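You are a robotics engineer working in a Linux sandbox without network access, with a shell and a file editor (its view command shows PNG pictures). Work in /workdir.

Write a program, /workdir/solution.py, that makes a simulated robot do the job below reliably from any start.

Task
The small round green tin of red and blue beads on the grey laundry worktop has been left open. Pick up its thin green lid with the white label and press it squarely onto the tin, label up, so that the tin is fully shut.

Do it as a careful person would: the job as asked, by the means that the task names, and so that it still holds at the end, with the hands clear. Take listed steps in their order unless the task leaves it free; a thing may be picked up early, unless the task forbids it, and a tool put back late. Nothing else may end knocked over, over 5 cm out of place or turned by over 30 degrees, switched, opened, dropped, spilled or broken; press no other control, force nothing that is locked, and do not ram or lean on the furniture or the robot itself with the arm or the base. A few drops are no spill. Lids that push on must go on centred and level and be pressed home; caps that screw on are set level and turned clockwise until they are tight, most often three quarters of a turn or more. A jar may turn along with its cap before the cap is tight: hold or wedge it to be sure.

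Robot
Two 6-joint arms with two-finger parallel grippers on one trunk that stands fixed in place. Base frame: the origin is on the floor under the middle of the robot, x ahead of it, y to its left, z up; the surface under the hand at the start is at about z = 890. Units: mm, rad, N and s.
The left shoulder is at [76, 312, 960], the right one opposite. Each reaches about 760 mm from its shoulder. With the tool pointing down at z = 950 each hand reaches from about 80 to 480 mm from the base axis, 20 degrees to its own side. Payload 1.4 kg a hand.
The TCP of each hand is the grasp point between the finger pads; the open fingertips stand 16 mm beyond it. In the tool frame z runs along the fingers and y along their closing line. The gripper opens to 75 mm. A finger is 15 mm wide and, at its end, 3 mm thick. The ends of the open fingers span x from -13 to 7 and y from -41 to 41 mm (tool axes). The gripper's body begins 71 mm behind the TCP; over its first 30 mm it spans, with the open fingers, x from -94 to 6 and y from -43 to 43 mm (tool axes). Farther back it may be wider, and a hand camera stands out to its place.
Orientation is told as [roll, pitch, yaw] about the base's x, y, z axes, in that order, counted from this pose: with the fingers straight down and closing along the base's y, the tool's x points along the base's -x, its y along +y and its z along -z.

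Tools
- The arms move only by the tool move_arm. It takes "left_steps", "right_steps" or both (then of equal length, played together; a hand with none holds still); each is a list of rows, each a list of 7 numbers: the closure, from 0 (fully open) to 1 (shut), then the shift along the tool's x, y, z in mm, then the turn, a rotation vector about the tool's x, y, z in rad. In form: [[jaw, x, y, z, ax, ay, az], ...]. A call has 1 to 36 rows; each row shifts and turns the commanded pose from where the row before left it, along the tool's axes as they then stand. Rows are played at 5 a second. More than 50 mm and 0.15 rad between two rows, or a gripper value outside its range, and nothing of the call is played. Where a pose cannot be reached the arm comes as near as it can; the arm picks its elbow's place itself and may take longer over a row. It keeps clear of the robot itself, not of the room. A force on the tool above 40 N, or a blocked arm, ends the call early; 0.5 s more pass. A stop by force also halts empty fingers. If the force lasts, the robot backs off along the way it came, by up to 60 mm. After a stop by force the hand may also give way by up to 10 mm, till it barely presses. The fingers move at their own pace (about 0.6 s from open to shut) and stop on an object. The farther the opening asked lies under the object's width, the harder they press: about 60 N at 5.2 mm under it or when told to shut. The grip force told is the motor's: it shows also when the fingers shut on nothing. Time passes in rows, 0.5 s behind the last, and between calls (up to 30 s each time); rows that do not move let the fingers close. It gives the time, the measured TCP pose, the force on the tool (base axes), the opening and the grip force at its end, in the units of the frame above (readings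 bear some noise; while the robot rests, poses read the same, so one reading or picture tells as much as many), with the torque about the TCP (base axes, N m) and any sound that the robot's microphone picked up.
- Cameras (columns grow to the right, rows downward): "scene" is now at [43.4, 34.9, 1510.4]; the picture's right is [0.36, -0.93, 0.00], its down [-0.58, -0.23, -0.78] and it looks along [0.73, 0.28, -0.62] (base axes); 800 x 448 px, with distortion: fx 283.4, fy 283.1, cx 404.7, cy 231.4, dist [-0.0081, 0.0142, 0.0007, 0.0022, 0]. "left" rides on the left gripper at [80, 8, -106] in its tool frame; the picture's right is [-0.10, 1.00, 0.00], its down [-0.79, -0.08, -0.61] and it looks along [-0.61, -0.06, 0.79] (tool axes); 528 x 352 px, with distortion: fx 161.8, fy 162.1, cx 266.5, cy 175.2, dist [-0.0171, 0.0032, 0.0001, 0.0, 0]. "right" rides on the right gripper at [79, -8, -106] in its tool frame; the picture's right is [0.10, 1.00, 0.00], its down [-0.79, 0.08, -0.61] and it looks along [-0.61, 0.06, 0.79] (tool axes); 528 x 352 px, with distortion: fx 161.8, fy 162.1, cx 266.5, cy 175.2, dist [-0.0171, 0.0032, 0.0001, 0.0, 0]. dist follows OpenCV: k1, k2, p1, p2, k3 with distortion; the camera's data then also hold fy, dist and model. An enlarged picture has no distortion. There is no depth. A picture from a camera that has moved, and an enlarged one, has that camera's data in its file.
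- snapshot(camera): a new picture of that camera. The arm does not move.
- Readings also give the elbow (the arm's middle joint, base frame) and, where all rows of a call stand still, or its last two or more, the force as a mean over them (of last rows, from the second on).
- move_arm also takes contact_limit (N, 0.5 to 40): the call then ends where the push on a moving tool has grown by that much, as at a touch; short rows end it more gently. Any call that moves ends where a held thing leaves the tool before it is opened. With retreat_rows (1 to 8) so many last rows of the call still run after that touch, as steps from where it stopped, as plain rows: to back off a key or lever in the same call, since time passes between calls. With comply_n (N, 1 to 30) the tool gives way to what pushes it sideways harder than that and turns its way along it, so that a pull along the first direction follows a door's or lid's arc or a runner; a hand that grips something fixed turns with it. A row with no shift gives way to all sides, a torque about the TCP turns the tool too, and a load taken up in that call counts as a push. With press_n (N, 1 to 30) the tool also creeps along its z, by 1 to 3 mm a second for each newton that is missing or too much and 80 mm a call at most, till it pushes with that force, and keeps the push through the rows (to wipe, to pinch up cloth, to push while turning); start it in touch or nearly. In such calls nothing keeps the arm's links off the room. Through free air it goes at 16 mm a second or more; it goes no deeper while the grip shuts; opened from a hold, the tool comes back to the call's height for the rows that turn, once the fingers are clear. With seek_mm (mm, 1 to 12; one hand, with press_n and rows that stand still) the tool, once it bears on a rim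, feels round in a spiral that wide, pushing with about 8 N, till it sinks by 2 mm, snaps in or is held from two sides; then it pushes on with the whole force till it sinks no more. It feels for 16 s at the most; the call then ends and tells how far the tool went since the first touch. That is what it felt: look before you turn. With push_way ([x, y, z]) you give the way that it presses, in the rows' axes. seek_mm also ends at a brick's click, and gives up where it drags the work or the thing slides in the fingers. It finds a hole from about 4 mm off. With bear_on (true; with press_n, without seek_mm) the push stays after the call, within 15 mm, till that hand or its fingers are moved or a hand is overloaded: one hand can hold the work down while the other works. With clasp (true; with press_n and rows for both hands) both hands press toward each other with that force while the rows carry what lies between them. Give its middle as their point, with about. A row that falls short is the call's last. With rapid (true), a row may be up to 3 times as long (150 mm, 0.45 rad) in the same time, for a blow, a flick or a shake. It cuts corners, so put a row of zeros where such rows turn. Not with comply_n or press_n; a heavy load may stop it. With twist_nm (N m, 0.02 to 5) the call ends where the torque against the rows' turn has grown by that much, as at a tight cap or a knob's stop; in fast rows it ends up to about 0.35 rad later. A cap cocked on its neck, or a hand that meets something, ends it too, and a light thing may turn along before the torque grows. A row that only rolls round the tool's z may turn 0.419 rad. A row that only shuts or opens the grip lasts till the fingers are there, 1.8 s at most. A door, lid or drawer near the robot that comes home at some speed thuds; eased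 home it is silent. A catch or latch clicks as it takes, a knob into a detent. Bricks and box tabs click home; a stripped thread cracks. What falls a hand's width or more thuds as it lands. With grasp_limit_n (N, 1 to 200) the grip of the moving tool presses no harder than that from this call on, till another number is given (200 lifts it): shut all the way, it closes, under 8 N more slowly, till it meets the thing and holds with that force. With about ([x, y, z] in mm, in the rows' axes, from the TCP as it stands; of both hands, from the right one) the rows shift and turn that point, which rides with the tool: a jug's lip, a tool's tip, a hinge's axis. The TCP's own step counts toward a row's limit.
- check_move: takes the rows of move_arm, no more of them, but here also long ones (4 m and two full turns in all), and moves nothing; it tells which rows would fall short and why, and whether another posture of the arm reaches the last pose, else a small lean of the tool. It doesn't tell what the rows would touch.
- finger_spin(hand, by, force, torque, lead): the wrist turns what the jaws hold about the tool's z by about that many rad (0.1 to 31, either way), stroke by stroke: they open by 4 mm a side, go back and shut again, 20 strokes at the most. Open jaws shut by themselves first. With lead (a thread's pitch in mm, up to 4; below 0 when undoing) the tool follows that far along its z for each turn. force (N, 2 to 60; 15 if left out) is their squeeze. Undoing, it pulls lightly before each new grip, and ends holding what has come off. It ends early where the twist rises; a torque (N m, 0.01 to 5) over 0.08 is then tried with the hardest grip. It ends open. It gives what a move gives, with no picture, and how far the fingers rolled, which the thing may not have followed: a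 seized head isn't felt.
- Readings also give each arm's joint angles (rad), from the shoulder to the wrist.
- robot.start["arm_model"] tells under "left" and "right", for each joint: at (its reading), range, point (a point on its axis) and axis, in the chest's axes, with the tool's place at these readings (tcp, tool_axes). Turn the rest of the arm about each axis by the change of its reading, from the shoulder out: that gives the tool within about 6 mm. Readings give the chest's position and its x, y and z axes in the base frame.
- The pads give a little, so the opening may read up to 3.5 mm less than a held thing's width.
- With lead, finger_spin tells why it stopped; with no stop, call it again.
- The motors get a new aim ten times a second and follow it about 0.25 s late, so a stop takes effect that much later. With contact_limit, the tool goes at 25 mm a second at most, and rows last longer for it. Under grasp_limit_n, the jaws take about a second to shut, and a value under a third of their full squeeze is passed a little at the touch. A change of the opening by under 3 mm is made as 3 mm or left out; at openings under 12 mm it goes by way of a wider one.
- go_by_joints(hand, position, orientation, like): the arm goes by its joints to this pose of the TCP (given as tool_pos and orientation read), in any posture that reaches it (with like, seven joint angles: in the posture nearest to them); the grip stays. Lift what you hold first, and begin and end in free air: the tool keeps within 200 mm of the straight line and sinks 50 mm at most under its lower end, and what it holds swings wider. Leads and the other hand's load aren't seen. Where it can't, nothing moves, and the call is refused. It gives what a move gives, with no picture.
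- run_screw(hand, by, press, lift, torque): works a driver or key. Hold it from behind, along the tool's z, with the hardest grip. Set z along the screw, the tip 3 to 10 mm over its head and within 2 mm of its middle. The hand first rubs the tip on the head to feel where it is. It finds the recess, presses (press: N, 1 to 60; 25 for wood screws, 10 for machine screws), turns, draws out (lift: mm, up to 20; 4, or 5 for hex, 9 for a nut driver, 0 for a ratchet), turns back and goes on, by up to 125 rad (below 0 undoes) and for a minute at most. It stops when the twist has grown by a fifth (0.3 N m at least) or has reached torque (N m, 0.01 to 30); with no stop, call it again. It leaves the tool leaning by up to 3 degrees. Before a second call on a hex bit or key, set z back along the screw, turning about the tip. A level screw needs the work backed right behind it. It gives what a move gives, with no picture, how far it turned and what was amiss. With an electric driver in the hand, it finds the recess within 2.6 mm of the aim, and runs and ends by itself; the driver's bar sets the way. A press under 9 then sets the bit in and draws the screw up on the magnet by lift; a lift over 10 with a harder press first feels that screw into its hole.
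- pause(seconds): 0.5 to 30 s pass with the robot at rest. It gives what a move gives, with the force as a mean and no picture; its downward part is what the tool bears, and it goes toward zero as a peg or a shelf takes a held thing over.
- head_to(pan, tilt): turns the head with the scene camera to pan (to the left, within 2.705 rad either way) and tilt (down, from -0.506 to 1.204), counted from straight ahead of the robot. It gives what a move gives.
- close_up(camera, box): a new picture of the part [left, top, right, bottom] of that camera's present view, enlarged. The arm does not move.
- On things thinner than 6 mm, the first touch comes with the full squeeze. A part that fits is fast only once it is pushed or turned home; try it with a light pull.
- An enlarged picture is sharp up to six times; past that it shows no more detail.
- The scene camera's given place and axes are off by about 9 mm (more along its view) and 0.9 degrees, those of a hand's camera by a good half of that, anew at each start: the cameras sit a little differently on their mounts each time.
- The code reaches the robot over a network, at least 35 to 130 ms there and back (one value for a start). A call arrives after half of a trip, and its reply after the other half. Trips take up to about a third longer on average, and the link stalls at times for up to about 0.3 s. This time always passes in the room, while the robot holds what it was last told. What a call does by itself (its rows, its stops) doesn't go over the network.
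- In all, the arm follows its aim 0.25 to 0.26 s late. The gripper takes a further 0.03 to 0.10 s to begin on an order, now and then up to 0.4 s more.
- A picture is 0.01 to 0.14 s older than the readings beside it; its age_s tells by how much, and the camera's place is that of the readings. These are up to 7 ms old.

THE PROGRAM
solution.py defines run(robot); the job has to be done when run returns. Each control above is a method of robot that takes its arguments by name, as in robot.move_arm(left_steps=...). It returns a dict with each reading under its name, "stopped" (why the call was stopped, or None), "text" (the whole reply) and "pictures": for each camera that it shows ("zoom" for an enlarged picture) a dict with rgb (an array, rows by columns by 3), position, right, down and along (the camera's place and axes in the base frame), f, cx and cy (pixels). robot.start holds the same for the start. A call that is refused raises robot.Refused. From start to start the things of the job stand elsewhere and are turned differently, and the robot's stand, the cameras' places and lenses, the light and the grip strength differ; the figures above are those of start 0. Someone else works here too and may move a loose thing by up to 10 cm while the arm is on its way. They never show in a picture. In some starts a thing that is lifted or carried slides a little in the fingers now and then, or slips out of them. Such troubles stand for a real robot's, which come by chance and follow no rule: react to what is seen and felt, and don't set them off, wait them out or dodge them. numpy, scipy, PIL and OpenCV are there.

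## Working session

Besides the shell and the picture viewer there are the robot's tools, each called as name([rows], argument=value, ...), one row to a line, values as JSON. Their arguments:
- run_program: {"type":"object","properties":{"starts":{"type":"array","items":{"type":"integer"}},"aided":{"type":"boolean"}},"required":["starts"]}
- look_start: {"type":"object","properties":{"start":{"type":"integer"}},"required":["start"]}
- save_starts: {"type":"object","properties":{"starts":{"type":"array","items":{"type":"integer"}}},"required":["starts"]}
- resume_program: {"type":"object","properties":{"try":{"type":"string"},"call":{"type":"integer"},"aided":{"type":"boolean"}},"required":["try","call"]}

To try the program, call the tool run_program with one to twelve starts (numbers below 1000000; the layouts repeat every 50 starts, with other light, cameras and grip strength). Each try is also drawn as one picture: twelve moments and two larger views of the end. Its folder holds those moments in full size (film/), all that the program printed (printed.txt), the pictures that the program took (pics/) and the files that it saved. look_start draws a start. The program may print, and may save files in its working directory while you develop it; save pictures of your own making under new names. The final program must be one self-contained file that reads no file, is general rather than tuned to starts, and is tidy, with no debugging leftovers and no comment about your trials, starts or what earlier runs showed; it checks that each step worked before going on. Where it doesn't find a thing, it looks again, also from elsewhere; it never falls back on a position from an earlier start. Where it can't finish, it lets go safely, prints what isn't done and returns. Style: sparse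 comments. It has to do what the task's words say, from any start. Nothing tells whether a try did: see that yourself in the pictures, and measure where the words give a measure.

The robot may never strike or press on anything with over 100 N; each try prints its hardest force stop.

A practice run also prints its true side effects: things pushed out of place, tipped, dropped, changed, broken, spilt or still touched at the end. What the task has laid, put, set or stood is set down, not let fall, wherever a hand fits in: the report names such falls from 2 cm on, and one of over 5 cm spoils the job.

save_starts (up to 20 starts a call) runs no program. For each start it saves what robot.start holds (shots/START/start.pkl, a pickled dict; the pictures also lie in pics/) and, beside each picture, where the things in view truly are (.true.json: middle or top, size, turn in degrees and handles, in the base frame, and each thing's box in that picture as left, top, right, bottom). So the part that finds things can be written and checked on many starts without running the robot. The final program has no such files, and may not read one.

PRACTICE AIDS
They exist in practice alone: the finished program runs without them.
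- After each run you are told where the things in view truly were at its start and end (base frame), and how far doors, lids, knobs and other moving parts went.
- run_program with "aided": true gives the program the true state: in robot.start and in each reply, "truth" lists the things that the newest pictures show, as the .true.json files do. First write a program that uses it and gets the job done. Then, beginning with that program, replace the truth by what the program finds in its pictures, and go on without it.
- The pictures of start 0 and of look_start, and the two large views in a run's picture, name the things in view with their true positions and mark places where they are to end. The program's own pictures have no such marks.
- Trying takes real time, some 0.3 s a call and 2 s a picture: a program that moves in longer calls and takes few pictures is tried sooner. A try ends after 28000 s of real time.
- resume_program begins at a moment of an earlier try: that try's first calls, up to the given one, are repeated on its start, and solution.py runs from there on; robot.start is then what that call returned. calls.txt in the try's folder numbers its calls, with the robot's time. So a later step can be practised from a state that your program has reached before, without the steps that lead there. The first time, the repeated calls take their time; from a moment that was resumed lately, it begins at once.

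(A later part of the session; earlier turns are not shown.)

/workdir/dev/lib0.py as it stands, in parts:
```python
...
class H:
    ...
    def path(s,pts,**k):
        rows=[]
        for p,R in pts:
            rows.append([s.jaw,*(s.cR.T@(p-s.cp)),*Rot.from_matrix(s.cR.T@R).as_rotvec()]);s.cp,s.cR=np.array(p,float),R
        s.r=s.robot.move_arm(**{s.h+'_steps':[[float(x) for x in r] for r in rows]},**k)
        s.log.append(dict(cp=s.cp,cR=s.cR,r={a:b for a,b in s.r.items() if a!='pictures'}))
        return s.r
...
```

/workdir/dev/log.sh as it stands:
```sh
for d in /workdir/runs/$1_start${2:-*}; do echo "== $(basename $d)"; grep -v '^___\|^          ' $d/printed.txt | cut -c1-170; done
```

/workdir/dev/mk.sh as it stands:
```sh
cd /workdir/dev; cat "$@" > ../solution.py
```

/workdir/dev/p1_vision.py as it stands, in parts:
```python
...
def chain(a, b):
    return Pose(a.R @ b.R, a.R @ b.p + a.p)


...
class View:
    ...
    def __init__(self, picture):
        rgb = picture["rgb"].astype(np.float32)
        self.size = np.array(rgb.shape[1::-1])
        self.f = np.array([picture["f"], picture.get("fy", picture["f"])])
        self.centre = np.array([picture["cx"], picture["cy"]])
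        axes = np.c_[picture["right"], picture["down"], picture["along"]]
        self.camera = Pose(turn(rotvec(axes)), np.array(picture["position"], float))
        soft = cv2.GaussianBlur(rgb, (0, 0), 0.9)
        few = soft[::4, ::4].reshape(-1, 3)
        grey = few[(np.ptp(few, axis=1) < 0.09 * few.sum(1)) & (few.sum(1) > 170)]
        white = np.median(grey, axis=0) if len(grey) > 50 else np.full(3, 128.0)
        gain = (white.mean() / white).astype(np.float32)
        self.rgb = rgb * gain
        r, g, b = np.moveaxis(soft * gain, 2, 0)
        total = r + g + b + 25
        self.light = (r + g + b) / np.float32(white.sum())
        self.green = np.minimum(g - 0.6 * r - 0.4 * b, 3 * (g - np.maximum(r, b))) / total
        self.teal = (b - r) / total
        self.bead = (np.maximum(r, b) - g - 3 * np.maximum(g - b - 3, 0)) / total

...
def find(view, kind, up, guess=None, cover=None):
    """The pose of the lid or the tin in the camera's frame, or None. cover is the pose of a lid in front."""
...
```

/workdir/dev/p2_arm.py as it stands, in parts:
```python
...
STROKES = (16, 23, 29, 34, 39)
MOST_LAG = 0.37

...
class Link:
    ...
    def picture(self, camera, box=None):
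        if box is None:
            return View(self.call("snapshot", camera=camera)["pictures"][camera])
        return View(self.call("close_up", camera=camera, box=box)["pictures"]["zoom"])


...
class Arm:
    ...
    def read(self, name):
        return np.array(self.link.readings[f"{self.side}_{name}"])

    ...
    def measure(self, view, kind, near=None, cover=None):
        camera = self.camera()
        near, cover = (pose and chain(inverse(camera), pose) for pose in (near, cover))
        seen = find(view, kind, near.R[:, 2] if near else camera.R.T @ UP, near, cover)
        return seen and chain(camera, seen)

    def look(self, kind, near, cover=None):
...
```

```bash
cd /workdir/dev; python - <<'E'
s=open('p2_arm.py').read()
s=s.replace("MOST_LAG = 0.37","MOST_LAG = 0.33")
s=s.replace('''        return seen and chain(camera, seen)
''','''        import pickle; self.link.n = getattr(self.link, "n", 0) + 1  # dbg
        pickle.dump(dict(picture={k: (cv2.imencode(".png", v)[1] if k == "rgb" else v) for k, v in view.picture.items()}, kind=kind, near=near and tuple(near), cover=cover and tuple(cover), seen=seen and tuple(seen), share=find.share, camera=tuple(camera), jaw=self.jaw, truth=self.link.readings.get("truth"), clock=self.link.readings["clock"], mount=tuple(self.mount)), open(f"m{self.link.n:03d}.pkl", "wb"))  # dbg
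        return seen and chain(camera, seen)
''')
open('p2_arm.py','w').write(s)
s=open('p1_vision.py').read()
s=s.replace('''        rgb = picture["rgb"].astype(np.float32)
''','''        self.picture = picture  # dbg
        rgb = picture["rgb"].astype(np.float32)
''')
open('p1_vision.py','w').write(s)
E
sh mk.sh p1_vision.py p2_arm.py p3_job.py; python -c "import sys; sys.path.insert(0,'..'); import solution"
```

```text
(no output)
```

run_program(starts=[0,1,2,4,5,7,11,12], aided=true)

```text
start 0: the program ran to its end; ended at 73 s after 67 calls; force stops 0; side effects: none; picture: runs/027_start0/film.png
truly, at the start (base frame, mm): small notions tin middle [566.0, 90.0, 899.0], turned 16.0 degrees; thimble middle [517.0, -200.0, 900.0], turned 90.0 degrees; sock middle [547.0, 395.0, 895.0], its own corners (two of the hem, then the upper outer ends) [[699.0, 513.0, 899.0], [497.0, 470.0, 892.0], [432.0, 232.0, 893.0], [511.0, 218.0, 894.0]], the middle of its top edge [576.0, 438.0, 892.0], 100% lying open; laundry capsule middle [795.0, -183.0, 898.0], turned 151.0 degrees; laundry capsule middle [793.0, -122.0, 899.0], turned 131.0 degrees; washing machine program dial middle [296.0, -95.0, 776.0], turned to -0.0 degrees (shut 0.0, open 315.0); notions tin lid middle [470.0, 70.0, 892.0], turned 90.0 degrees; laundry capsule middle [800.0, -57.0, 898.0], turned 111.0 degrees; laundry capsule middle [793.0, 0.0, 899.0], turned 90.0 degrees
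truly, at the end (base frame, mm): small notions tin middle [568.0, 90.0, 899.0], turned 15.0 degrees; thimble middle [517.0, -200.0, 900.0], turned 90.0 degrees; sock middle [547.0, 395.0, 895.0], its own corners (two of the hem, then the upper outer ends) [[699.0, 513.0, 899.0], [497.0, 470.0, 892.0], [432.0, 232.0, 893.0], [511.0, 218.0, 894.0]], the middle of its top edge [576.0, 438.0, 892.0], 100% lying open; washing machine start button middle [304.0, -355.0, 760.0], slid to -0.0 (shut 0.0, open 2.0); notions tin lid middle [568.0, 90.0, 911.0], turned 97.0 degrees; laundry capsule middle [795.0, -183.0, 898.0], turned 151.0 degrees; washing machine soap drawer middle [387.0, 86.0, 770.0], slid to 0.0 (shut 0.0, open 200.0); laundry capsule middle [793.0, -122.0, 899.0], turned 131.0 degrees; washing machine program dial middle [296.0, -95.0, 776.0], turned to -0.0 degrees (shut 0.0, open 315.0); laundry capsule middle [800.0, -57.0, 898.0], turned 111.0 degrees; laundry capsule middle [793.0, 0.0, 899.0], turned 90.0 degrees
truly, parts that move: washing machine program dial turns from 0 (shut) to 315 (open) degrees: -0 at the start, -0 to -0 on the way, -0 at the end; washing machine power button slides from 0 (shut) to 2 (open) mm: -0 at the start, -0 to -0 on the way, -0 at the end; washing machine start button slides from 0 (shut) to 2 (open) mm: -0 at the start, -0 to -0 on the way, -0 at the end; washing machine soap drawer slides from 0 (shut) to 200 (open) mm: 0 at the start, 0 to 0 on the way, 0 at the end; washer water valve turns from 0 (shut) to 90 (open) degrees: 0 at the start, 0 to 0 on the way, 0 at the end
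0.91 elbow 0.88 gap [ -0.2  -0.5 -15.6] TRUE [ -1.8  -0.8 -16.5]
   lean 0.0 pitch 28.1 tin [565.  89. 912.]
   hold tip-lid [ 1.9 -0.2 -6.3] n [ 0.7 -0.1] z 918.6 sh 0.90 w 58.5 34.2
   seated? along 0.0 side -0.4 w -1.3 tilt 1.0 0.85
    TRUE [-2.2  0.2 -1.5]
      press 16 lean 0.0 dq [  0  11 -15  10   1   3] False
   # 59.5 heard: snap
      press 23 lean 0.0 dq [  0   9 -10  13   1   1] True
   seated? along 2.0 side -0.0 w 0.8 tilt 0.8 0.92
The lid has snapped home and the tin is shut.
                                                                                                                                                                                                                                                                                                                                                                                                                                                                                                                                                                                                                                                                                                                                                                                                                                                                                                                                                                                                                                                                                                                                                                                                                                                                                                                                                                                                                                                                                                                                                                                                                                                                                                                                                                                                                                                                                                                                                                              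                                                                                                  .

start 1: the program ran to its end; ended at 73 s after 58 calls; force stops 0; side effects: none; picture: runs/027_start1/film.png
truly, at the start (base frame, mm): small notions tin middle [479.0, -98.0, 899.0], turned -101.0 degrees; thimble middle [517.0, -200.0, 900.0], turned 90.0 degrees; sock middle [547.0, 395.0, 895.0], its own corners (two of the hem, then the upper outer ends) [[699.0, 513.0, 899.0], [497.0, 470.0, 892.0], [432.0, 232.0, 893.0], [511.0, 218.0, 894.0]], the middle of its top edge [576.0, 438.0, 892.0], 100% lying open; washing machine power button middle [304.0, -250.0, 760.0], slid to -0.0 (shut 0.0, open 2.0); washing machine start button middle [304.0, -355.0, 760.0], slid to -0.0 (shut 0.0, open 2.0); laundry capsule middle [795.0, -183.0, 898.0], turned 151.0 degrees; laundry capsule middle [793.0, -122.0, 899.0], turned 131.0 degrees; washing machine program dial middle [296.0, -95.0, 776.0], turned to -0.0 degrees (shut 0.0, open 315.0); notions tin lid middle [470.0, 70.0, 892.0], turned 90.0 degrees; laundry capsule middle [800.0, -57.0, 898.0], turned 111.0 degrees; laundry capsule middle [793.0, 0.0, 899.0], turned 90.0 degrees
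truly, at the end (base frame, mm): small notions tin middle [480.0, -98.0, 899.0], turned -101.0 degrees; thimble middle [517.0, -200.0, 900.0], turned 90.0 degrees; notions tin lid middle [480.0, -98.0, 911.0], turned 78.0 degrees; washing machine start button middle [304.0, -355.0, 760.0], slid to -0.0 (shut 0.0, open 2.0); washing machine power button middle [304.0, -250.0, 760.0], slid to -0.0 (shut 0.0, open 2.0); sock middle [547.0, 395.0, 895.0], its own corners (two of the hem, then the upper outer ends) [[699.0, 513.0, 899.0], [497.0, 470.0, 892.0], [432.0, 232.0, 893.0], [511.0, 218.0, 894.0]], the middle of its top edge [576.0, 438.0, 892.0], 100% lying open; washing machine program dial middle [296.0, -95.0, 776.0], turned to -0.0 degrees (shut 0.0, open 315.0)
truly, parts that move: washing machine power button slides from 0 (shut) to 2 (open) mm: -0 at the start, -0 to -0 on the way, -0 at the end; washing machine start button slides from 0 (shut) to 2 (open) mm: -0 at the start, -0 to -0 on the way, -0 at the end; washing machine program dial turns from 0 (shut) to 315 (open) degrees: -0 at the start, -0 to -0 on the way, -0 at the end; washing machine soap drawer slides from 0 (shut) to 200 (open) mm: 0 at the start, 0 to 0 on the way, 0 at the end; washer water valve turns from 0 (shut) to 90 (open) degrees: 0 at the start, 0 to 0 on the way, 0 at the end
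 TRUE [ -4.    0.8 -17.5]
   lean 0.0 pitch 28.1 tin [478. -97. 909.]
   hold tip-lid [-0.3  0.2 -6.9] n [0.3 0.2] z 916.4 sh 0.86 w 57.3 33.2
   seated? along 2.0 side -0.0 w -2.0 tilt 0.2 0.81
    TRUE [-2.2 -0.  -1.5]
      press 16 lean 0.0 dq [ 1  3 -2  8  2  3] False
      press 23 lean 0.0 dq [ 1  3 -4  9  2  3] False
   # 61.8 heard: snap
      press 29 lean 0.0 dq [ 1  7 -3  9  2  2] True
   seated? along 2.9 side -0.0 w 0.6 tilt 0.5 0.91
The lid has snapped home and the tin is shut.
                                                                                                                                                                                                                                                                                                                                                                                                                                                                                                                                                                                                                                                                                                                                                                                                                                                                                                                                                                                                                                                                                                                                                                                                                                                                                                                                                                                                                                                                                                                                                                                                                                                                                                                                                                                                                                                                                                                                                                              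                                                                                                  .

start 2: the program ran to its end; ended at 70 s after 70 calls; force stops 0; side effects: none; picture: runs/027_start2/film.png
truly, at the start (base frame, mm): small notions tin middle [575.0, -15.0, 899.0], turned -105.0 degrees; washing machine power button middle [354.0, -250.0, 760.0], slid to -0.0 (shut 0.0, open 2.0); washing machine start button middle [354.0, -355.0, 760.0], slid to -0.0 (shut 0.0, open 2.0); washing machine program dial middle [346.0, -95.0, 776.0], turned to -0.0 degrees (shut 0.0, open 315.0); washing machine soap drawer middle [437.0, 86.0, 770.0], slid to 0.0 (shut 0.0, open 200.0); thimble middle [567.0, -200.0, 900.0], turned 90.0 degrees; sock middle [597.0, 395.0, 895.0], its own corners (two of the hem, then the upper outer ends) [[749.0, 513.0, 899.0], [547.0, 470.0, 892.0], [482.0, 232.0, 893.0], [561.0, 218.0, 894.0]], the middle of its top edge [626.0, 438.0, 892.0], 100% lying open; notions tin lid middle [520.0, 70.0, 892.0], turned 90.0 degrees
truly, at the end (base frame, mm): small notions tin middle [576.0, -15.0, 899.0], turned -105.0 degrees; washing machine soap drawer middle [437.0, 86.0, 770.0], slid to 0.0 (shut 0.0, open 200.0); thimble middle [567.0, -200.0, 900.0], turned 90.0 degrees; washing machine start button middle [354.0, -355.0, 760.0], slid to -0.0 (shut 0.0, open 2.0); sock middle [597.0, 395.0, 895.0], its own corners (two of the hem, then the upper outer ends) [[749.0, 513.0, 899.0], [547.0, 470.0, 892.0], [482.0, 232.0, 893.0], [561.0, 218.0, 894.0]], the middle of its top edge [626.0, 438.0, 892.0], 100% lying open; washing machine power button middle [354.0, -250.0, 760.0], slid to -0.0 (shut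 0.0, open 2.0); washing machine program dial middle [346.0, -95.0, 776.0], turned to -0.0 degrees (shut 0.0, open 315.0); notions tin lid middle [576.0, -15.0, 911.0], turned 77.0 degrees
truly, parts that move: washing machine power button slides from 0 (shut) to 2 (open) mm: -0 at the start, -0 to -0 on the way, -0 at the end; washing machine start button slides from 0 (shut) to 2 (open) mm: -0 at the start, -0 to -0 on the way, -0 at the end; washing machine program dial turns from 0 (shut) to 315 (open) degrees: -0 at the start, -0 to -0 on the way, -0 at the end; washing machine soap drawer slides from 0 (shut) to 200 (open) mm: 0 at the start, 0 to 0 on the way, 0 at the end; washer water valve turns from 0 (shut) to 90 (open) degrees: 0 at the start, 0 to 0 on the way, 0 at the end
18.2] TRUE [ -5.3   0.7 -19.5]
    hover [-0.6  0.6] h 16.7 askew 0.3 sh 0.82 elbow 0.84 gap [ -1.3   0.6 -16.7] TRUE [ -4.5   0.3 -17.5]
   lean 0.0 pitch 35.5 tin [573.  -6. 919.]
   hold tip-lid [ 1.1  0.4 -5.6] n [ 0.  -0.3] z 925.2 sh 0.84 w 57.6 32.2
   seated? along 2.9 side 0.6 w -1.9 tilt 0.9 0.68
    TRUE [-3.1  0.6 -1.5]
   # 56.6 heard: snap
      press 16 lean 0.0 dq [2 0 3 8 2 0] True
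   seated? along 5.5 side 0.1 w 0.2 tilt 0.1 0.74
The lid has snapped home and the tin is shut.
                                                                                                                                                                                                                                                                                                                                                                                                                                                                                                                                                                                                                                                                                                                                                                                                                                                                                                                                                                                                                                                                                                                                                                                                                                                                                                                                                                                                                                                                                                                                                                                                                                                                                                                                                                                                                                                                                                                                                                                                                                                                                .

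start 4: the program ran to its end; ended at 202 s after 175 calls; force stops 0; side effects: none; picture: runs/027_start4/film.png
truly, at the start (base frame, mm): small notions tin middle [628.0, 6.0, 899.0], turned 97.0 degrees; thimble middle [517.0, -200.0, 900.0], turned 90.0 degrees; sock middle [547.0, 395.0, 895.0], its own corners (two of the hem, then the upper outer ends) [[699.0, 513.0, 899.0], [497.0, 470.0, 892.0], [432.0, 232.0, 893.0], [511.0, 218.0, 894.0]], the middle of its top edge [576.0, 438.0, 892.0], 100% lying open; laundry capsule middle [795.0, -183.0, 898.0], turned 151.0 degrees; laundry capsule middle [793.0, -122.0, 899.0], turned 131.0 degrees; washing machine program dial middle [296.0, -95.0, 776.0], turned to -0.0 degrees (shut 0.0, open 315.0); notions tin lid middle [470.0, 70.0, 892.0], turned 90.0 degrees; laundry capsule middle [800.0, -57.0, 898.0], turned 111.0 degrees; laundry capsule middle [793.0, 0.0, 899.0], turned 90.0 degrees
truly, at the end (base frame, mm): small notions tin middle [629.0, 6.0, 899.0], turned 97.0 degrees; thimble middle [517.0, -200.0, 900.0], turned 90.0 degrees; washing machine start button middle [304.0, -355.0, 760.0], slid to -0.0 (shut 0.0, open 2.0); washing machine power button middle [304.0, -250.0, 760.0], slid to -0.0 (shut 0.0, open 2.0); sock middle [547.0, 395.0, 895.0], its own corners (two of the hem, then the upper outer ends) [[699.0, 513.0, 899.0], [497.0, 470.0, 892.0], [432.0, 232.0, 893.0], [511.0, 218.0, 894.0]], the middle of its top edge [576.0, 438.0, 892.0], 100% lying open; washing machine program dial middle [296.0, -95.0, 776.0], turned to -0.0 degrees (shut 0.0, open 315.0)
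truly, parts that move: washing machine program dial turns from 0 (shut) to 315 (open) degrees: -0 at the start, -0 to -0 on the way, -0 at the end; washing machine power button slides from 0 (shut) to 2 (open) mm: -0 at the start, -0 to -0 on the way, -0 at the end; washing machine start button slides from 0 (shut) to 2 (open) mm: -0 at the start, -0 to -0 on the way, -0 at the end; washing machine soap drawer slides from 0 (shut) to 200 (open) mm: 0 at the start, 0 to 0 on the way, 0 at the end; washer water valve turns from 0 (shut) to 90 (open) degrees: 0 at the start, 0 to 0 on the way, 0 at the end
.79 elbow 0.72 gap [ -0.5   0.4 -13.6] TRUE [ -3.1   0.6 -15.5]
   lean 0.0 pitch 47.2 tin [629.   9. 910.]
   hold tip-lid [ 2.2  0.1 -4.8] n [-0.1 -0.1] z 916.2 sh 0.52 w 57.6 34.2
   seated? along 3.7 side -0.1 w -0.8 tilt 0.1 0.51
    TRUE [ 0.   0.  -1.5]
      press 16 lean 0.0 dq [  1 -10  23 -18   2   0] False
   # 189.0 heard: snap
      press 23 lean 0.05 dq [  2  15 -25  16   2   1] True
   seated? along 3.9 side 0.2 w 0.8 tilt 1.3 0.51
The lid has snapped home and the tin is shut.
                                                                                                                                                                                                                                                                                                                                                                                                                                                                                                                                                                                                                                                                                                                                                                                                                                                                                                                                                                                                                                                                                                                                                                                                                                                                                                                                          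                                                                                                                                                                                                                                                                                                                                                                                                                                                                                                                                                                                                                                                                                                                                      .

start 5: the program ran to its end; ended at 73 s after 60 calls; force stops 0; side effects: none; picture: runs/027_start5/film.png
truly, at the start (base frame, mm): small notions tin middle [616.0, -20.0, 899.0], turned 5.0 degrees; thimble middle [517.0, -200.0, 900.0], turned 90.0 degrees; sock middle [547.0, 395.0, 895.0], its own corners (two of the hem, then the upper outer ends) [[699.0, 513.0, 899.0], [497.0, 470.0, 892.0], [432.0, 232.0, 893.0], [511.0, 218.0, 894.0]], the middle of its top edge [576.0, 438.0, 892.0], 100% lying open; laundry capsule middle [795.0, -183.0, 898.0], turned 151.0 degrees; laundry capsule middle [793.0, -122.0, 899.0], turned 131.0 degrees; washing machine program dial middle [296.0, -95.0, 776.0], turned to -0.0 degrees (shut 0.0, open 315.0); notions tin lid middle [470.0, 70.0, 892.0], turned 90.0 degrees; laundry capsule middle [800.0, -57.0, 898.0], turned 111.0 degrees
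truly, at the end (base frame, mm): small notions tin middle [618.0, -19.0, 899.0], turned 5.0 degrees; thimble middle [517.0, -200.0, 900.0], turned 90.0 degrees; washing machine start button middle [304.0, -355.0, 760.0], slid to -0.0 (shut 0.0, open 2.0); washing machine power button middle [304.0, -250.0, 760.0], slid to -0.0 (shut 0.0, open 2.0); sock middle [547.0, 395.0, 895.0], its own corners (two of the hem, then the upper outer ends) [[699.0, 513.0, 899.0], [497.0, 470.0, 892.0], [432.0, 232.0, 893.0], [511.0, 218.0, 894.0]], the middle of its top edge [576.0, 438.0, 892.0], 100% lying open; washing machine program dial middle [296.0, -95.0, 776.0], turned to -0.0 degrees (shut 0.0, open 315.0); notions tin lid middle [618.0, -19.0, 911.0], turned 81.0 degrees
truly, parts that move: washing machine program dial turns from 0 (shut) to 315 (open) degrees: -0 at the start, -0 to -0 on the way, -0 at the end; washing machine start button slides from 0 (shut) to 2 (open) mm: -0 at the start, -0 to -0 on the way, -0 at the end; washing machine power button slides from 0 (shut) to 2 (open) mm: -0 at the start, -0 to -0 on the way, -0 at the end; washing machine soap drawer slides from 0 (shut) to 200 (open) mm: 0 at the start, 0 to 0 on the way, 0 at the end; washer water valve turns from 0 (shut) to 90 (open) degrees: 0 at the start, 0 to 0 on the way, 0 at the end
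askew 0.2 sh 0.83 elbow 0.64 gap [ -0.5   0.3 -15.6] TRUE [ -3.6  -0.5 -17.5]
   lean 1.0 pitch 42.9 tin [618. -23. 903.]
   hold tip-lid [-0.3 -0.  -5.6] n [-1.1  0.4] z 909.2 sh 0.73 w 57.5 32.2
   seated? along 0.6 side -0.1 w -0.8 tilt 1.6 0.59
    TRUE [-3.6 -0.5 -0.5]
      press 16 lean 0.0 dq [-1  2  1  5 -2  3] False
   # 58.4 heard: snap
      press 23 lean 0.0 dq [ 0  0  0 10  0  4] True
   seated? along 2.8 side 0.1 w 1.0 tilt 0.7 0.79
The lid has snapped home and the tin is shut.
                                                                                                                                                                                                                                                                                                                                                                                                                                                                                                                                                                                                                                                                                                                                                                                                                                                                                                                                                                                                                                                                                                                                                                                                                                                                                                                                                                                                                                                                                                                                                                                                                                                                                                                                                                                                                                                                                                                                                                              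                                                                                                  .

start 7: the program ran to its end; ended at 63 s after 54 calls; force stops 0; side effects: none; picture: runs/027_start7/film.png
truly, at the start (base frame, mm): small notions tin middle [596.0, -185.0, 899.0], turned 3.0 degrees; thimble middle [517.0, -250.0, 900.0], turned 90.0 degrees; sock middle [547.0, 345.0, 895.0], its own corners (two of the hem, then the upper outer ends) [[699.0, 463.0, 899.0], [497.0, 420.0, 892.0], [432.0, 182.0, 893.0], [511.0, 168.0, 894.0]], the middle of its top edge [576.0, 388.0, 892.0], 100% lying open; washing machine power button middle [304.0, -300.0, 760.0], slid to -0.0 (shut 0.0, open 2.0); laundry capsule middle [795.0, -233.0, 898.0], turned 151.0 degrees; notions tin lid middle [470.0, 20.0, 892.0], turned 90.0 degrees; laundry capsule middle [793.0, -172.0, 899.0], turned 131.0 degrees; washing machine program dial middle [296.0, -145.0, 776.0], turned to -0.0 degrees (shut 0.0, open 315.0); washing machine soap drawer middle [387.0, 36.0, 770.0], slid to 0.0 (shut 0.0, open 200.0); laundry capsule middle [800.0, -107.0, 898.0], turned 111.0 degrees; laundry capsule middle [793.0, -50.0, 899.0], turned 90.0 degrees
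truly, at the end (base frame, mm): small notions tin middle [597.0, -185.0, 899.0], turned 4.0 degrees; thimble middle [517.0, -250.0, 900.0], turned 90.0 degrees; sock middle [547.0, 345.0, 895.0], its own corners (two of the hem, then the upper outer ends) [[699.0, 463.0, 899.0], [497.0, 420.0, 892.0], [432.0, 182.0, 893.0], [511.0, 168.0, 894.0]], the middle of its top edge [576.0, 388.0, 892.0], 100% lying open; washing machine power button middle [304.0, -300.0, 760.0], slid to -0.0 (shut 0.0, open 2.0); washing machine start button middle [304.0, -405.0, 760.0], slid to -0.0 (shut 0.0, open 2.0); notions tin lid middle [597.0, -185.0, 911.0], turned 63.0 degrees; washing machine program dial middle [296.0, -145.0, 776.0], turned to -0.0 degrees (shut 0.0, open 315.0); washing machine soap drawer middle [387.0, 36.0, 770.0], slid to 0.0 (shut 0.0, open 200.0)
truly, parts that move: washing machine power button slides from 0 (shut) to 2 (open) mm: -0 at the start, -0 to -0 on the way, -0 at the end; washing machine program dial turns from 0 (shut) to 315 (open) degrees: -0 at the start, -0 to -0 on the way, -0 at the end; washing machine soap drawer slides from 0 (shut) to 200 (open) mm: 0 at the start, 0 to 0 on the way, 0 at the end; washing machine start button slides from 0 (shut) to 2 (open) mm: -0 at the start, -0 to -0 on the way, -0 at the end; washer water valve turns from 0 (shut) to 90 (open) degrees: 0 at the start, 0 to 0 on the way, 0 at the end
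kew 0.2 sh 0.95 elbow 0.96 gap [ -1.4   0.5 -16.2] TRUE [ -3.9   0.9 -17.5]
   lean 0.0 pitch 28.0 tin [ 595. -183.  918.]
   hold tip-lid [ 2.8  0.1 -6.1] n [-0.1  0.2] z 925.6 sh 0.87 w 57.7 35.6
   seated? along 0.6 side 1.1 w -1.5 tilt 0.2 0.92
    TRUE [-2.9  0.6 -1.5]
      press 16 lean 0.0 dq [ 0 -2  6  0 -6  1] False
   # 52.2 heard: snap
      press 23 lean 0.0 dq [ 0  1  3  4 -5  3] True
   seated? along 3.5 side 0.0 w 0.4 tilt 0.4 0.89
The lid has snapped home and the tin is shut.
                                                                                                                                                                                                                                                                                                                                                                                                                                                                                                                                                                                                                                                                                                                                                                                                                                                                                                                                                                                                                                                                                                                                                                                                                                                                                                                                                                                                                                                                                                                                                                                                                                                                                                                                                                                                                                                                                                                                                                              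                                                                                                  .

start 11: the program ran to its end; ended at 76 s after 74 calls; force stops 0; side effects: none; picture: runs/027_start11/film.png
truly, at the start (base frame, mm): small notions tin middle [626.0, 26.0, 899.0], turned -41.0 degrees; thimble middle [517.0, -200.0, 900.0], turned 90.0 degrees; sock middle [547.0, 395.0, 895.0], its own corners (two of the hem, then the upper outer ends) [[699.0, 513.0, 899.0], [497.0, 470.0, 892.0], [432.0, 232.0, 893.0], [511.0, 218.0, 894.0]], the middle of its top edge [576.0, 438.0, 892.0], 100% lying open; notions tin lid middle [470.0, 70.0, 892.0], turned 90.0 degrees; washing machine power button middle [304.0, -250.0, 760.0], slid to -0.0 (shut 0.0, open 2.0); washing machine start button middle [304.0, -355.0, 760.0], slid to -0.0 (shut 0.0, open 2.0); washing machine soap drawer middle [387.0, 86.0, 770.0], slid to 0.0 (shut 0.0, open 200.0); laundry capsule middle [795.0, -183.0, 898.0], turned 151.0 degrees; laundry capsule middle [793.0, -122.0, 899.0], turned 131.0 degrees; washing machine program dial middle [296.0, -95.0, 776.0], turned to -0.0 degrees (shut 0.0, open 315.0); laundry capsule middle [800.0, -57.0, 898.0], turned 111.0 degrees; laundry capsule middle [793.0, 0.0, 899.0], turned 90.0 degrees
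truly, at the end (base frame, mm): small notions tin middle [627.0, 26.0, 899.0], turned -41.0 degrees; thimble middle [517.0, -200.0, 900.0], turned 90.0 degrees; sock middle [547.0, 395.0, 895.0], its own corners (two of the hem, then the upper outer ends) [[699.0, 513.0, 899.0], [497.0, 470.0, 892.0], [432.0, 232.0, 893.0], [511.0, 218.0, 894.0]], the middle of its top edge [576.0, 438.0, 892.0], 100% lying open; washing machine power button middle [304.0, -250.0, 760.0], slid to -0.0 (shut 0.0, open 2.0); washing machine start button middle [304.0, -355.0, 760.0], slid to -0.0 (shut 0.0, open 2.0); laundry capsule middle [795.0, -183.0, 898.0], turned 151.0 degrees; laundry capsule middle [793.0, -122.0, 899.0], turned 131.0 degrees; notions tin lid middle [627.0, 26.0, 911.0], turned 100.0 degrees; washing machine soap drawer middle [387.0, 86.0, 770.0], slid to 0.0 (shut 0.0, open 200.0); washing machine program dial middle [296.0, -95.0, 776.0], turned to -0.0 degrees (shut 0.0, open 315.0); laundry capsule middle [800.0, -57.0, 898.0], turned 111.0 degrees; laundry capsule middle [793.0, 0.0, 899.0], turned 90.0 degrees
truly, parts that move: washing machine power button slides from 0 (shut) to 2 (open) mm: -0 at the start, -0 to -0 on the way, -0 at the end; washing machine start button slides from 0 (shut) to 2 (open) mm: -0 at the start, -0 to -0 on the way, -0 at the end; washing machine soap drawer slides from 0 (shut) to 200 (open) mm: 0 at the start, 0 to 0 on the way, 0 at the end; washing machine program dial turns from 0 (shut) to 315 (open) degrees: -0 at the start, -0 to -0 on the way, -0 at the end; washer water valve turns from 0 (shut) to 90 (open) degrees: 0 at the start, 0 to 0 on the way, 0 at the end
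w 1.1 sh 0.83 elbow 0.73 gap [ -0.7   0.2 -14.4] TRUE [ -3.6   0.5 -15.5]
   lean 0.0 pitch 41.0 tin [624.  22. 922.]
   hold tip-lid [ 3.  -0.4 -5.5] n [0.1 0.1] z 928.8 sh 0.79 w 58.5 31.1
   seated? along 4.6 side -0.2 w -1.0 tilt 0.4 0.54
    TRUE [ 0.   0.  -1.5]
      press 16 lean 0.0 dq [ 0 -8 12 -7 -2 -1] False
   # 64.5 heard: snap
      press 23 lean 0.0 dq [  2 -13  25  -7   7  -3] True
   seated? along 4.7 side -0.0 w 0.2 tilt 0.5 0.7
The lid has snapped home and the tin is shut.
                                                                                                                                                                                                                                                                                                                                                                                                                                                                                                                                                                                                                                                                                                                                                                                                                                                                                                                                                                                                                                                                                                                                                                                                                                                                                                                                                                                                                                                                                                                                                                                                                                                                                                                                                                                                                                                                                                                                                                              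                                                                                                  .

start 12: the program ran to its end; ended at 128 s after 112 calls; force stops 0; side effects: none; picture: runs/027_start12/film.png
truly, at the start (base frame, mm): small notions tin middle [535.0, -66.0, 899.0], turned -35.0 degrees; washing machine power button middle [454.0, -300.0, 760.0], slid to -0.0 (shut 0.0, open 2.0); washing machine start button middle [454.0, -405.0, 760.0], slid to -0.0 (shut 0.0, open 2.0); washing machine program dial middle [446.0, -145.0, 776.0], turned to -0.0 degrees (shut 0.0, open 315.0); thimble middle [667.0, -250.0, 900.0], turned 90.0 degrees; sock middle [697.0, 345.0, 895.0], its own corners (two of the hem, then the upper outer ends) [[849.0, 463.0, 899.0], [647.0, 420.0, 892.0], [582.0, 182.0, 893.0], [661.0, 168.0, 894.0]], the middle of its top edge [726.0, 388.0, 892.0], 100% lying open; washing machine soap drawer middle [537.0, 36.0, 770.0], slid to 0.0 (shut 0.0, open 200.0); notions tin lid middle [620.0, 20.0, 892.0], turned 90.0 degrees; right laundry door middle [477.0, 425.0, 476.0], turned to 0.0 degrees (shut 0.0, open 90.0)
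truly, at the end (base frame, mm): small notions tin middle [541.0, -71.0, 899.0], turned -34.0 degrees; washing machine power button middle [454.0, -300.0, 760.0], slid to -0.0 (shut 0.0, open 2.0); washing machine start button middle [454.0, -405.0, 760.0], slid to -0.0 (shut 0.0, open 2.0); washing machine program dial middle [446.0, -145.0, 776.0], turned to -0.0 degrees (shut 0.0, open 315.0); notions tin lid middle [541.0, -71.0, 911.0], turned 78.0 degrees; thimble middle [667.0, -250.0, 900.0], turned 90.0 degrees; sock middle [697.0, 345.0, 895.0], its own corners (two of the hem, then the upper outer ends) [[849.0, 463.0, 899.0], [647.0, 420.0, 892.0], [582.0, 182.0, 893.0], [661.0, 168.0, 894.0]], the middle of its top edge [726.0, 388.0, 892.0], 100% lying open
truly, parts that move: washing machine power button slides from 0 (shut) to 2 (open) mm: -0 at the start, -0 to -0 on the way, -0 at the end; washing machine start button slides from 0 (shut) to 2 (open) mm: -0 at the start, -0 to -0 on the way, -0 at the end; washing machine program dial turns from 0 (shut) to 315 (open) degrees: -0 at the start, -0 to -0 on the way, -0 at the end; washing machine soap drawer slides from 0 (shut) to 200 (open) mm: 0 at the start, 0 to 0 on the way, 0 at the end; right laundry door turns from 0 (shut) to 90 (open) degrees: 0 at the start, 0 to 0 on the way, 0 at the end; washer water valve turns from 0 (shut) to 90 (open) degrees: 0 at the start, 0 to 0 on the way, 0 at the end
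ss 23 lean 0.0 dq [ 0  5  1 -2  0 -1] False
   # 76.1 heard: snap
   # 76.1 stopped in row 15 (left hand): the arm was blocked; the commanded pose is now the measured one
      press 29 lean 0.1 dq [  1   4  18 -36   1  -6] True
   seated? along 8.9 side -0.9 w -0.2 tilt 1.0 0.68
  scene lid [555. -56. 895.] 0.89
  scene lid [556. -56. 895.] 0.91
  mount [1.7 1.8 3. ] 0.31
  mount [1.8 1.7 2.9] 0.32
   seated? along 3.3 side 0.0 w 0.8 tilt 0.1 1.0
The lid has snapped home and the tin is shut.
                                                                                                                                                                                                                                                                                                                                                                                                                                                                                                                                                                                                                                                                                                                                                                                                                                                                                                                                                                                                                                                                                                                                                                                                                                                                                                                                                                                                                                                                                                                                                                                                                                                                                                                                                                                                                                                                                                                                                                              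                                                                                                  .
```

```bash
cd /workdir/dev; sh log.sh 027 4 | cut -c1-130; sh log.sh 027 12 | cut -c1-130; ls ../runs/027_start4 | head -8
```

```text
== 027_start4
  scene lid [452.  52. 895.] 0.91
  scene tin [604. -13. 908.] 0.91
  mount [-2.4  6.4  8.2] 0.23
  mount [-2.4  6.5  8.2] 0.26
  plan right [46.  0.] lid [466.  65. 903.] tin [628.   2. 910.]
    hover [17.2 -1.2] h 46.4 askew 3.7 sh 0.93 elbow 1.55 gap [ 13.4  -1.2 -46.4] TRUE [  75.1 -153.1   18.5]
    hover [1.1 1.7] h 17.0 askew 0.2 sh 0.88 elbow 1.55 gap [ -0.8   1.7 -17. ] TRUE [  74.8 -153.2   18.5]
    hover [-1.9  1.9] h 15.6 askew 0.4 sh 0.89 elbow 1.54 gap [ -3.6   1.9 -15.6] TRUE [  74.3 -153.4   18.5]
    hover [0.8 1.7] h 12.0 askew 0.4 sh 0.85 elbow 1.55 gap [ -0.5   1.7 -12. ] TRUE [  74.1 -153.5   18.5]
    hover [-1.9  0.1] h 17.8 askew 0.5 sh 0.89 elbow 1.53 gap [ -3.8   0.1 -17.8] TRUE [  74.1 -153.5   18.5]
   down tip-lid [ 4.1  0.5 -4.7] n [ 0.1 -0.1] z 897.6 sh 0.78 w 67.0 0.1 F [-0.2 -0.5  3.3]
   down tip-lid [ 4.1  0.5 -4.7] n [0.2 0. ] z 897.5 sh 0.78 w 67.0 0.1 F [-2.8 -2.4  2.2]
   hold tip-lid [ 2.   0.  -4.8] n [0.1 0.2] z 897.3 sh 0.75 w 57.6 32.8
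   hold tip-lid [ 2.1 -0.  -4.7] n [-3.4  0.2] z 930.4 sh 0.66 w 57.6 32.9
    hover [5.1 2. ] h 12.4 askew 0.6 sh 0.72 elbow 0.69 gap [  4.3   2.  -12.4] TRUE [  1.8   1.3 -13.5]
    hover [2.  4.1] h 14.9 askew 0.7 sh 0.84 elbow 0.64 gap [  1.2   4.1 -14.9] TRUE [ -1.2   4.1 -16.5]
    hover [-1.1  0.4] h 12.5 askew 0.4 sh 0.8 elbow 0.63 gap [ -1.8   0.4 -12.5] TRUE [ -4.5   0.2 -14.5]
    hover [2.4 0.1] h 6.7 askew 0.5 sh 0.65 elbow 0.66 gap [ 2.   0.1 -6.7] TRUE [ 0.   0.  -8.5]
    hover [1.4 0.2] h 10.0 askew 0.3 sh 0.76 elbow 0.66 gap [  0.8   0.2 -10. ] TRUE [ -1.4  -0.4 -11.5]
    hover [-1.4  0.2] h 18.2 askew 0.4 sh 0.86 elbow 0.63 gap [ -2.3   0.2 -18.2] TRUE [ -4.5   0.1 -19.5]
    hover [-1.1  0.4] h 15.7 askew 0.5 sh 0.83 elbow 0.65 gap [ -2.    0.4 -15.7] TRUE [ -4.5   0.1 -17.5]
    hover [-1.   0.4] h 15.7 askew 0.6 sh 0.84 elbow 0.64 gap [ -1.9   0.4 -15.7] TRUE [ -4.5   0.1 -17.5]
    hover [-0.6  0.4] h 15.4 askew 0.5 sh 0.84 elbow 0.64 gap [ -1.5   0.4 -15.4] TRUE [ -4.5   0.1 -17.5]
   lean 0.0 pitch 45.9 tin [628.   7. 909.]
   hold tip-lid [ 2.   0.  -4.9] n [-0.2  0.4] z 914.8 sh 0.57 w 57.6 33.3
   seated? along -0.0 side 0.4 w -0.1 tilt 0.6 0.57
    TRUE [-3.6 -0.3 -0.5]
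      press 16 lean 0.0 dq [-1 -8 16 -7 -3  4] False
      press 23 lean 0.05 dq [  0 -12  28 -23  -4   3] False
   # 69.6 stopped in row 14 (right hand): the arm was blocked; the commanded pose is now the measured one
      press 29 lean 0.2 dq [ -1   5  -1 -15  -2   5] False
   hold tip-lid [ 1.6  0.1 -4.8] n [-0.9  0.1] z 928.1 sh 0.47 w 57.4 33.4
    hover [-5.1  1.1] h 10.5 askew 0.3 sh 0.84 elbow 0.62 gap [ -5.7   1.1 -10.5] TRUE [ -8.5   1.2 -12.5]
   hold tip-lid [-0.1 -0.5 -4.3] n [-2.1 -0.5] z 943.3 sh 0.44 w 57.4 33.2
    hover [-5.2  0.5] h 26.0 askew 0.5 sh 0.87 elbow 0.71 gap [ -6.4   0.5 -26. ] TRUE [ -6.7   0.2 -28.5]
   hold tip-lid [ 2.3 -0.  -4.9] n [-2.1  0.5] z 935.5 sh 0.48 w 57.4 33.6
    hover [3.5 2.1] h 18.2 askew 0.5 sh 0.8 elbow 0.8 gap [  2.6   2.1 -18.2] TRUE [ -1.3   1.8 -19.5]
    hover [0.2 1.5] h 15.9 askew 1.0 sh 0.83 elbow 0.79 gap [ -0.7   1.5 -15.9] TRUE [ -3.5   1.9 -17.5]
    hover [0.1 0.8] h 13.9 askew 1.2 sh 0.76 elbow 0.79 gap [ -0.7   0.8 -13.9] TRUE [ -3.1   0.6 -15.5]
   lean 0.0 pitch 47.2 tin [628.   9. 910.]
   hold tip-lid [ 1.9 -0.  -4.9] n [-0.9  0.4] z 915.1 sh 0.47 w 57.4 33.5
   seated? no tin 0.44
    TRUE [-4.9 -0.7 -0.5]
      press 16 lean 0.0 dq [-1  1  3 -7 -1  3] False
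      press 23 lean 0.1 dq [ -1  -5  17 -16  -3   4] False
   # 101.5 stopped in row 14 (right hand): the arm was blocked; the commanded pose is now the measured one
      press 29 lean 0.25 dq [ -3   4  13 -43  -6   4] False
Starting over: the held lid can't be seen.
   seated? along -0.9 side 0.7 w -26.2 tilt 4.5 0.83
  set down at [468.  70. 897.]
  scene lid [453.  55. 895.] 0.9
  scene tin [605. -13. 908.] 0.89
  plan right [47.  0.] lid [468.  69. 903.] tin [629.   4. 911.]
    hover [17.8  0.7] h 42.5 askew 3.6 sh 0.93 elbow 1.56 gap [ 14.1   0.7 -42.5] TRUE [  72.5 -155.1   18.5]
    hover [1.2 0.1] h 18.3 askew 0.4 sh 0.87 elbow 1.56 gap [ -0.8   0.1 -18.3] TRUE [  72.9 -155.    18.5]
   down tip-lid [ 1.7  0.6 -4.8] n [-0.1  0.1] z 897.7 sh 0.71 w 66.7 0.1 F [-0.6 -0.6  2.4]
   down tip-lid [ 2.5  0.5 -4.7] n [0.  0.1] z 897.3 sh 0.71 w 66.7 0.1 F [-6.7 -5.3  0.3]
   hold tip-lid [ 2.4  0.1 -4.8] n [0. 0.] z 897.5 sh 0.65 w 57.6 34.9
   hold tip-lid [ 2.3 -0.  -4.6] n [-3.2  0.1] z 927.9 sh 0.51 w 57.6 34.8
    hover [1.5 1.7] h 19.2 askew 0.4 sh 0.81 elbow 0.74 gap [  0.5   1.7 -19.2] TRUE [ -2.2   2.3 -20.5]
    hover [-0.9  1.8] h 15.9 askew 0.6 sh 0.82 elbow 0.72 gap [ -1.8   1.8 -15.9] TRUE [ -4.4   2.4 -17.5]
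    hover [-1.   0.7] h 15.5 askew 0.5 sh 0.83 elbow 0.72 gap [ -1.9   0.7 -15.5] TRUE [ -4.    1.  -17.5]
    hover [0.3 0.4] h 13.6 askew 0.3 sh 0.79 elbow 0.72 gap [ -0.5   0.4 -13.6] TRUE [ -3.1   0.6 -15.5]
   lean 0.0 pitch 47.2 tin [629.   9. 910.]
   hold tip-lid [ 2.2  0.1 -4.8] n [-0.1 -0.1] z 916.2 sh 0.52 w 57.6 34.2
   seated? along 3.7 side -0.1 w -0.8 tilt 0.1 0.51
    TRUE [ 0.   0.  -1.5]
      press 16 lean 0.0 dq [  1 -10  23 -18   2   0] False
   # 189.0 heard: snap
      press 23 lean 0.05 dq [  2  15 -25  16   2   1] True
   seated? along 3.9 side 0.2 w 0.8 tilt 1.3 0.51
The lid has snapped home and the tin is shut.
== 027_start12
  scene tin [534. -49. 908.] 0.91
  scene lid [618.  37. 895.] 0.88
  mount [ 0.3  2.2 -2.7] 0.1
  mount [ 0.3  2.2 -2.7] 0.1
  plan left [41.  0.] lid [622.  37. 902.] tin [555. -64. 908.]
    hover [ 18.3 -18.2] h 44.1 askew 4.8 sh 0.92 elbow 0.75 gap [ 15.2 -18.3 -44.1] TRUE [ -37.3 -115.    18.5]
    hover [-1.5 -2.5] h 40.3 askew 0.9 sh 0.9 elbow 0.76 gap [ -4.4  -2.5 -40.3] TRUE [ -36.8 -115.2   18.5]
    hover [-0.7  0.1] h 21.5 askew 0.3 sh 0.93 elbow 0.76 gap [ -2.6   0.1 -21.5] TRUE [ -37.  -115.1   18.5]
   down tip-lid [ 2.8 -0.8 -5.3] n [ 0.1 -0.3] z 900.4 sh 0.85 w 67.0 0.1 F [1.2 0.3 1.4]
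   down tip-lid [ 2.9 -0.8 -5.3] n [ 0.1 -0.3] z 900.3 sh 0.86 w 67.0 0.1 F [ 3.5 -1.   2.4]
   hold tip-lid [ 2.9 -0.3 -5.4] n [ 0.1 -0.3] z 899.9 sh 0.82 w 58.5 30.2
   hold tip-lid [ 3.2 -0.3 -5.2] n [-3.1 -0.2] z 933.3 sh 0.80 w 58.5 29.9
    hover [-15.1 -19.2] h 12.9 askew 1.9 sh 0.79 elbow 0.82 gap [-15.8 -19.2 -12.9] TRUE [-20.6 -17.5 -14.5]
    hover [-2.6  1.5] h 16.8 askew 0.3 sh 0.81 elbow 0.95 gap [ -3.5   1.5 -16.8] TRUE [ -5.4   2.1 -18.5]
    hover [-0.   1.7] h 14.8 askew 0.2 sh 0.77 elbow 0.97 gap [ -0.8   1.7 -14.8] TRUE [ -3.2   2.5 -16.5]
    hover [0.1 1.6] h 14.9 askew 0.3 sh 0.82 elbow 0.97 gap [ -0.7   1.6 -14.9] TRUE [ -3.2   2.5 -16.5]
    hover [0.  1.2] h 14.2 askew 0.3 sh 0.78 elbow 0.97 gap [ -0.8   1.2 -14.2] TRUE [ -2.6   1.8 -15.5]
    hover [0.1 0.8] h 13.6 askew 0.3 sh 0.77 elbow 0.98 gap [ -0.7   0.8 -13.6] TRUE [ -3.4   1.1 -15.5]
   lean 0.0 pitch 41.3 tin [533. -66. 914.]
   hold tip-lid [ 2.9 -0.3 -5.5] n [0.1 0.1] z 919.4 sh 0.82 w 58.5 30.3
   seated? no tin 0.3
    TRUE [-3.4  1.1 -0.5]
      press 16 lean 0.0 dq [ 1  4 -2  2 -1 -2] False
      press 23 lean 0.0 dq [ 0  5  1 -2  0 -1] False
   # 76.1 heard: snap
   # 76.1 stopped in row 15 (left hand): the arm was blocked; the commanded pose is now the measured one
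      press 29 lean 0.1 dq [  1   4  18 -36   1  -6] True
   seated? along 8.9 side -0.9 w -0.2 tilt 1.0 0.68
  scene lid [555. -56. 895.] 0.89
  scene lid [556. -56. 895.] 0.91
  mount [1.7 1.8 3. ] 0.31
  mount [1.8 1.7 2.9] 0.32
   seated? along 3.3 side 0.0 w 0.8 tilt 0.1 1.0
The lid has snapped home and the tin is shut.
calls.txt
film
film.png
m001.pkl
m002.pkl
m003.pkl
m004.pkl
m005.pkl
```

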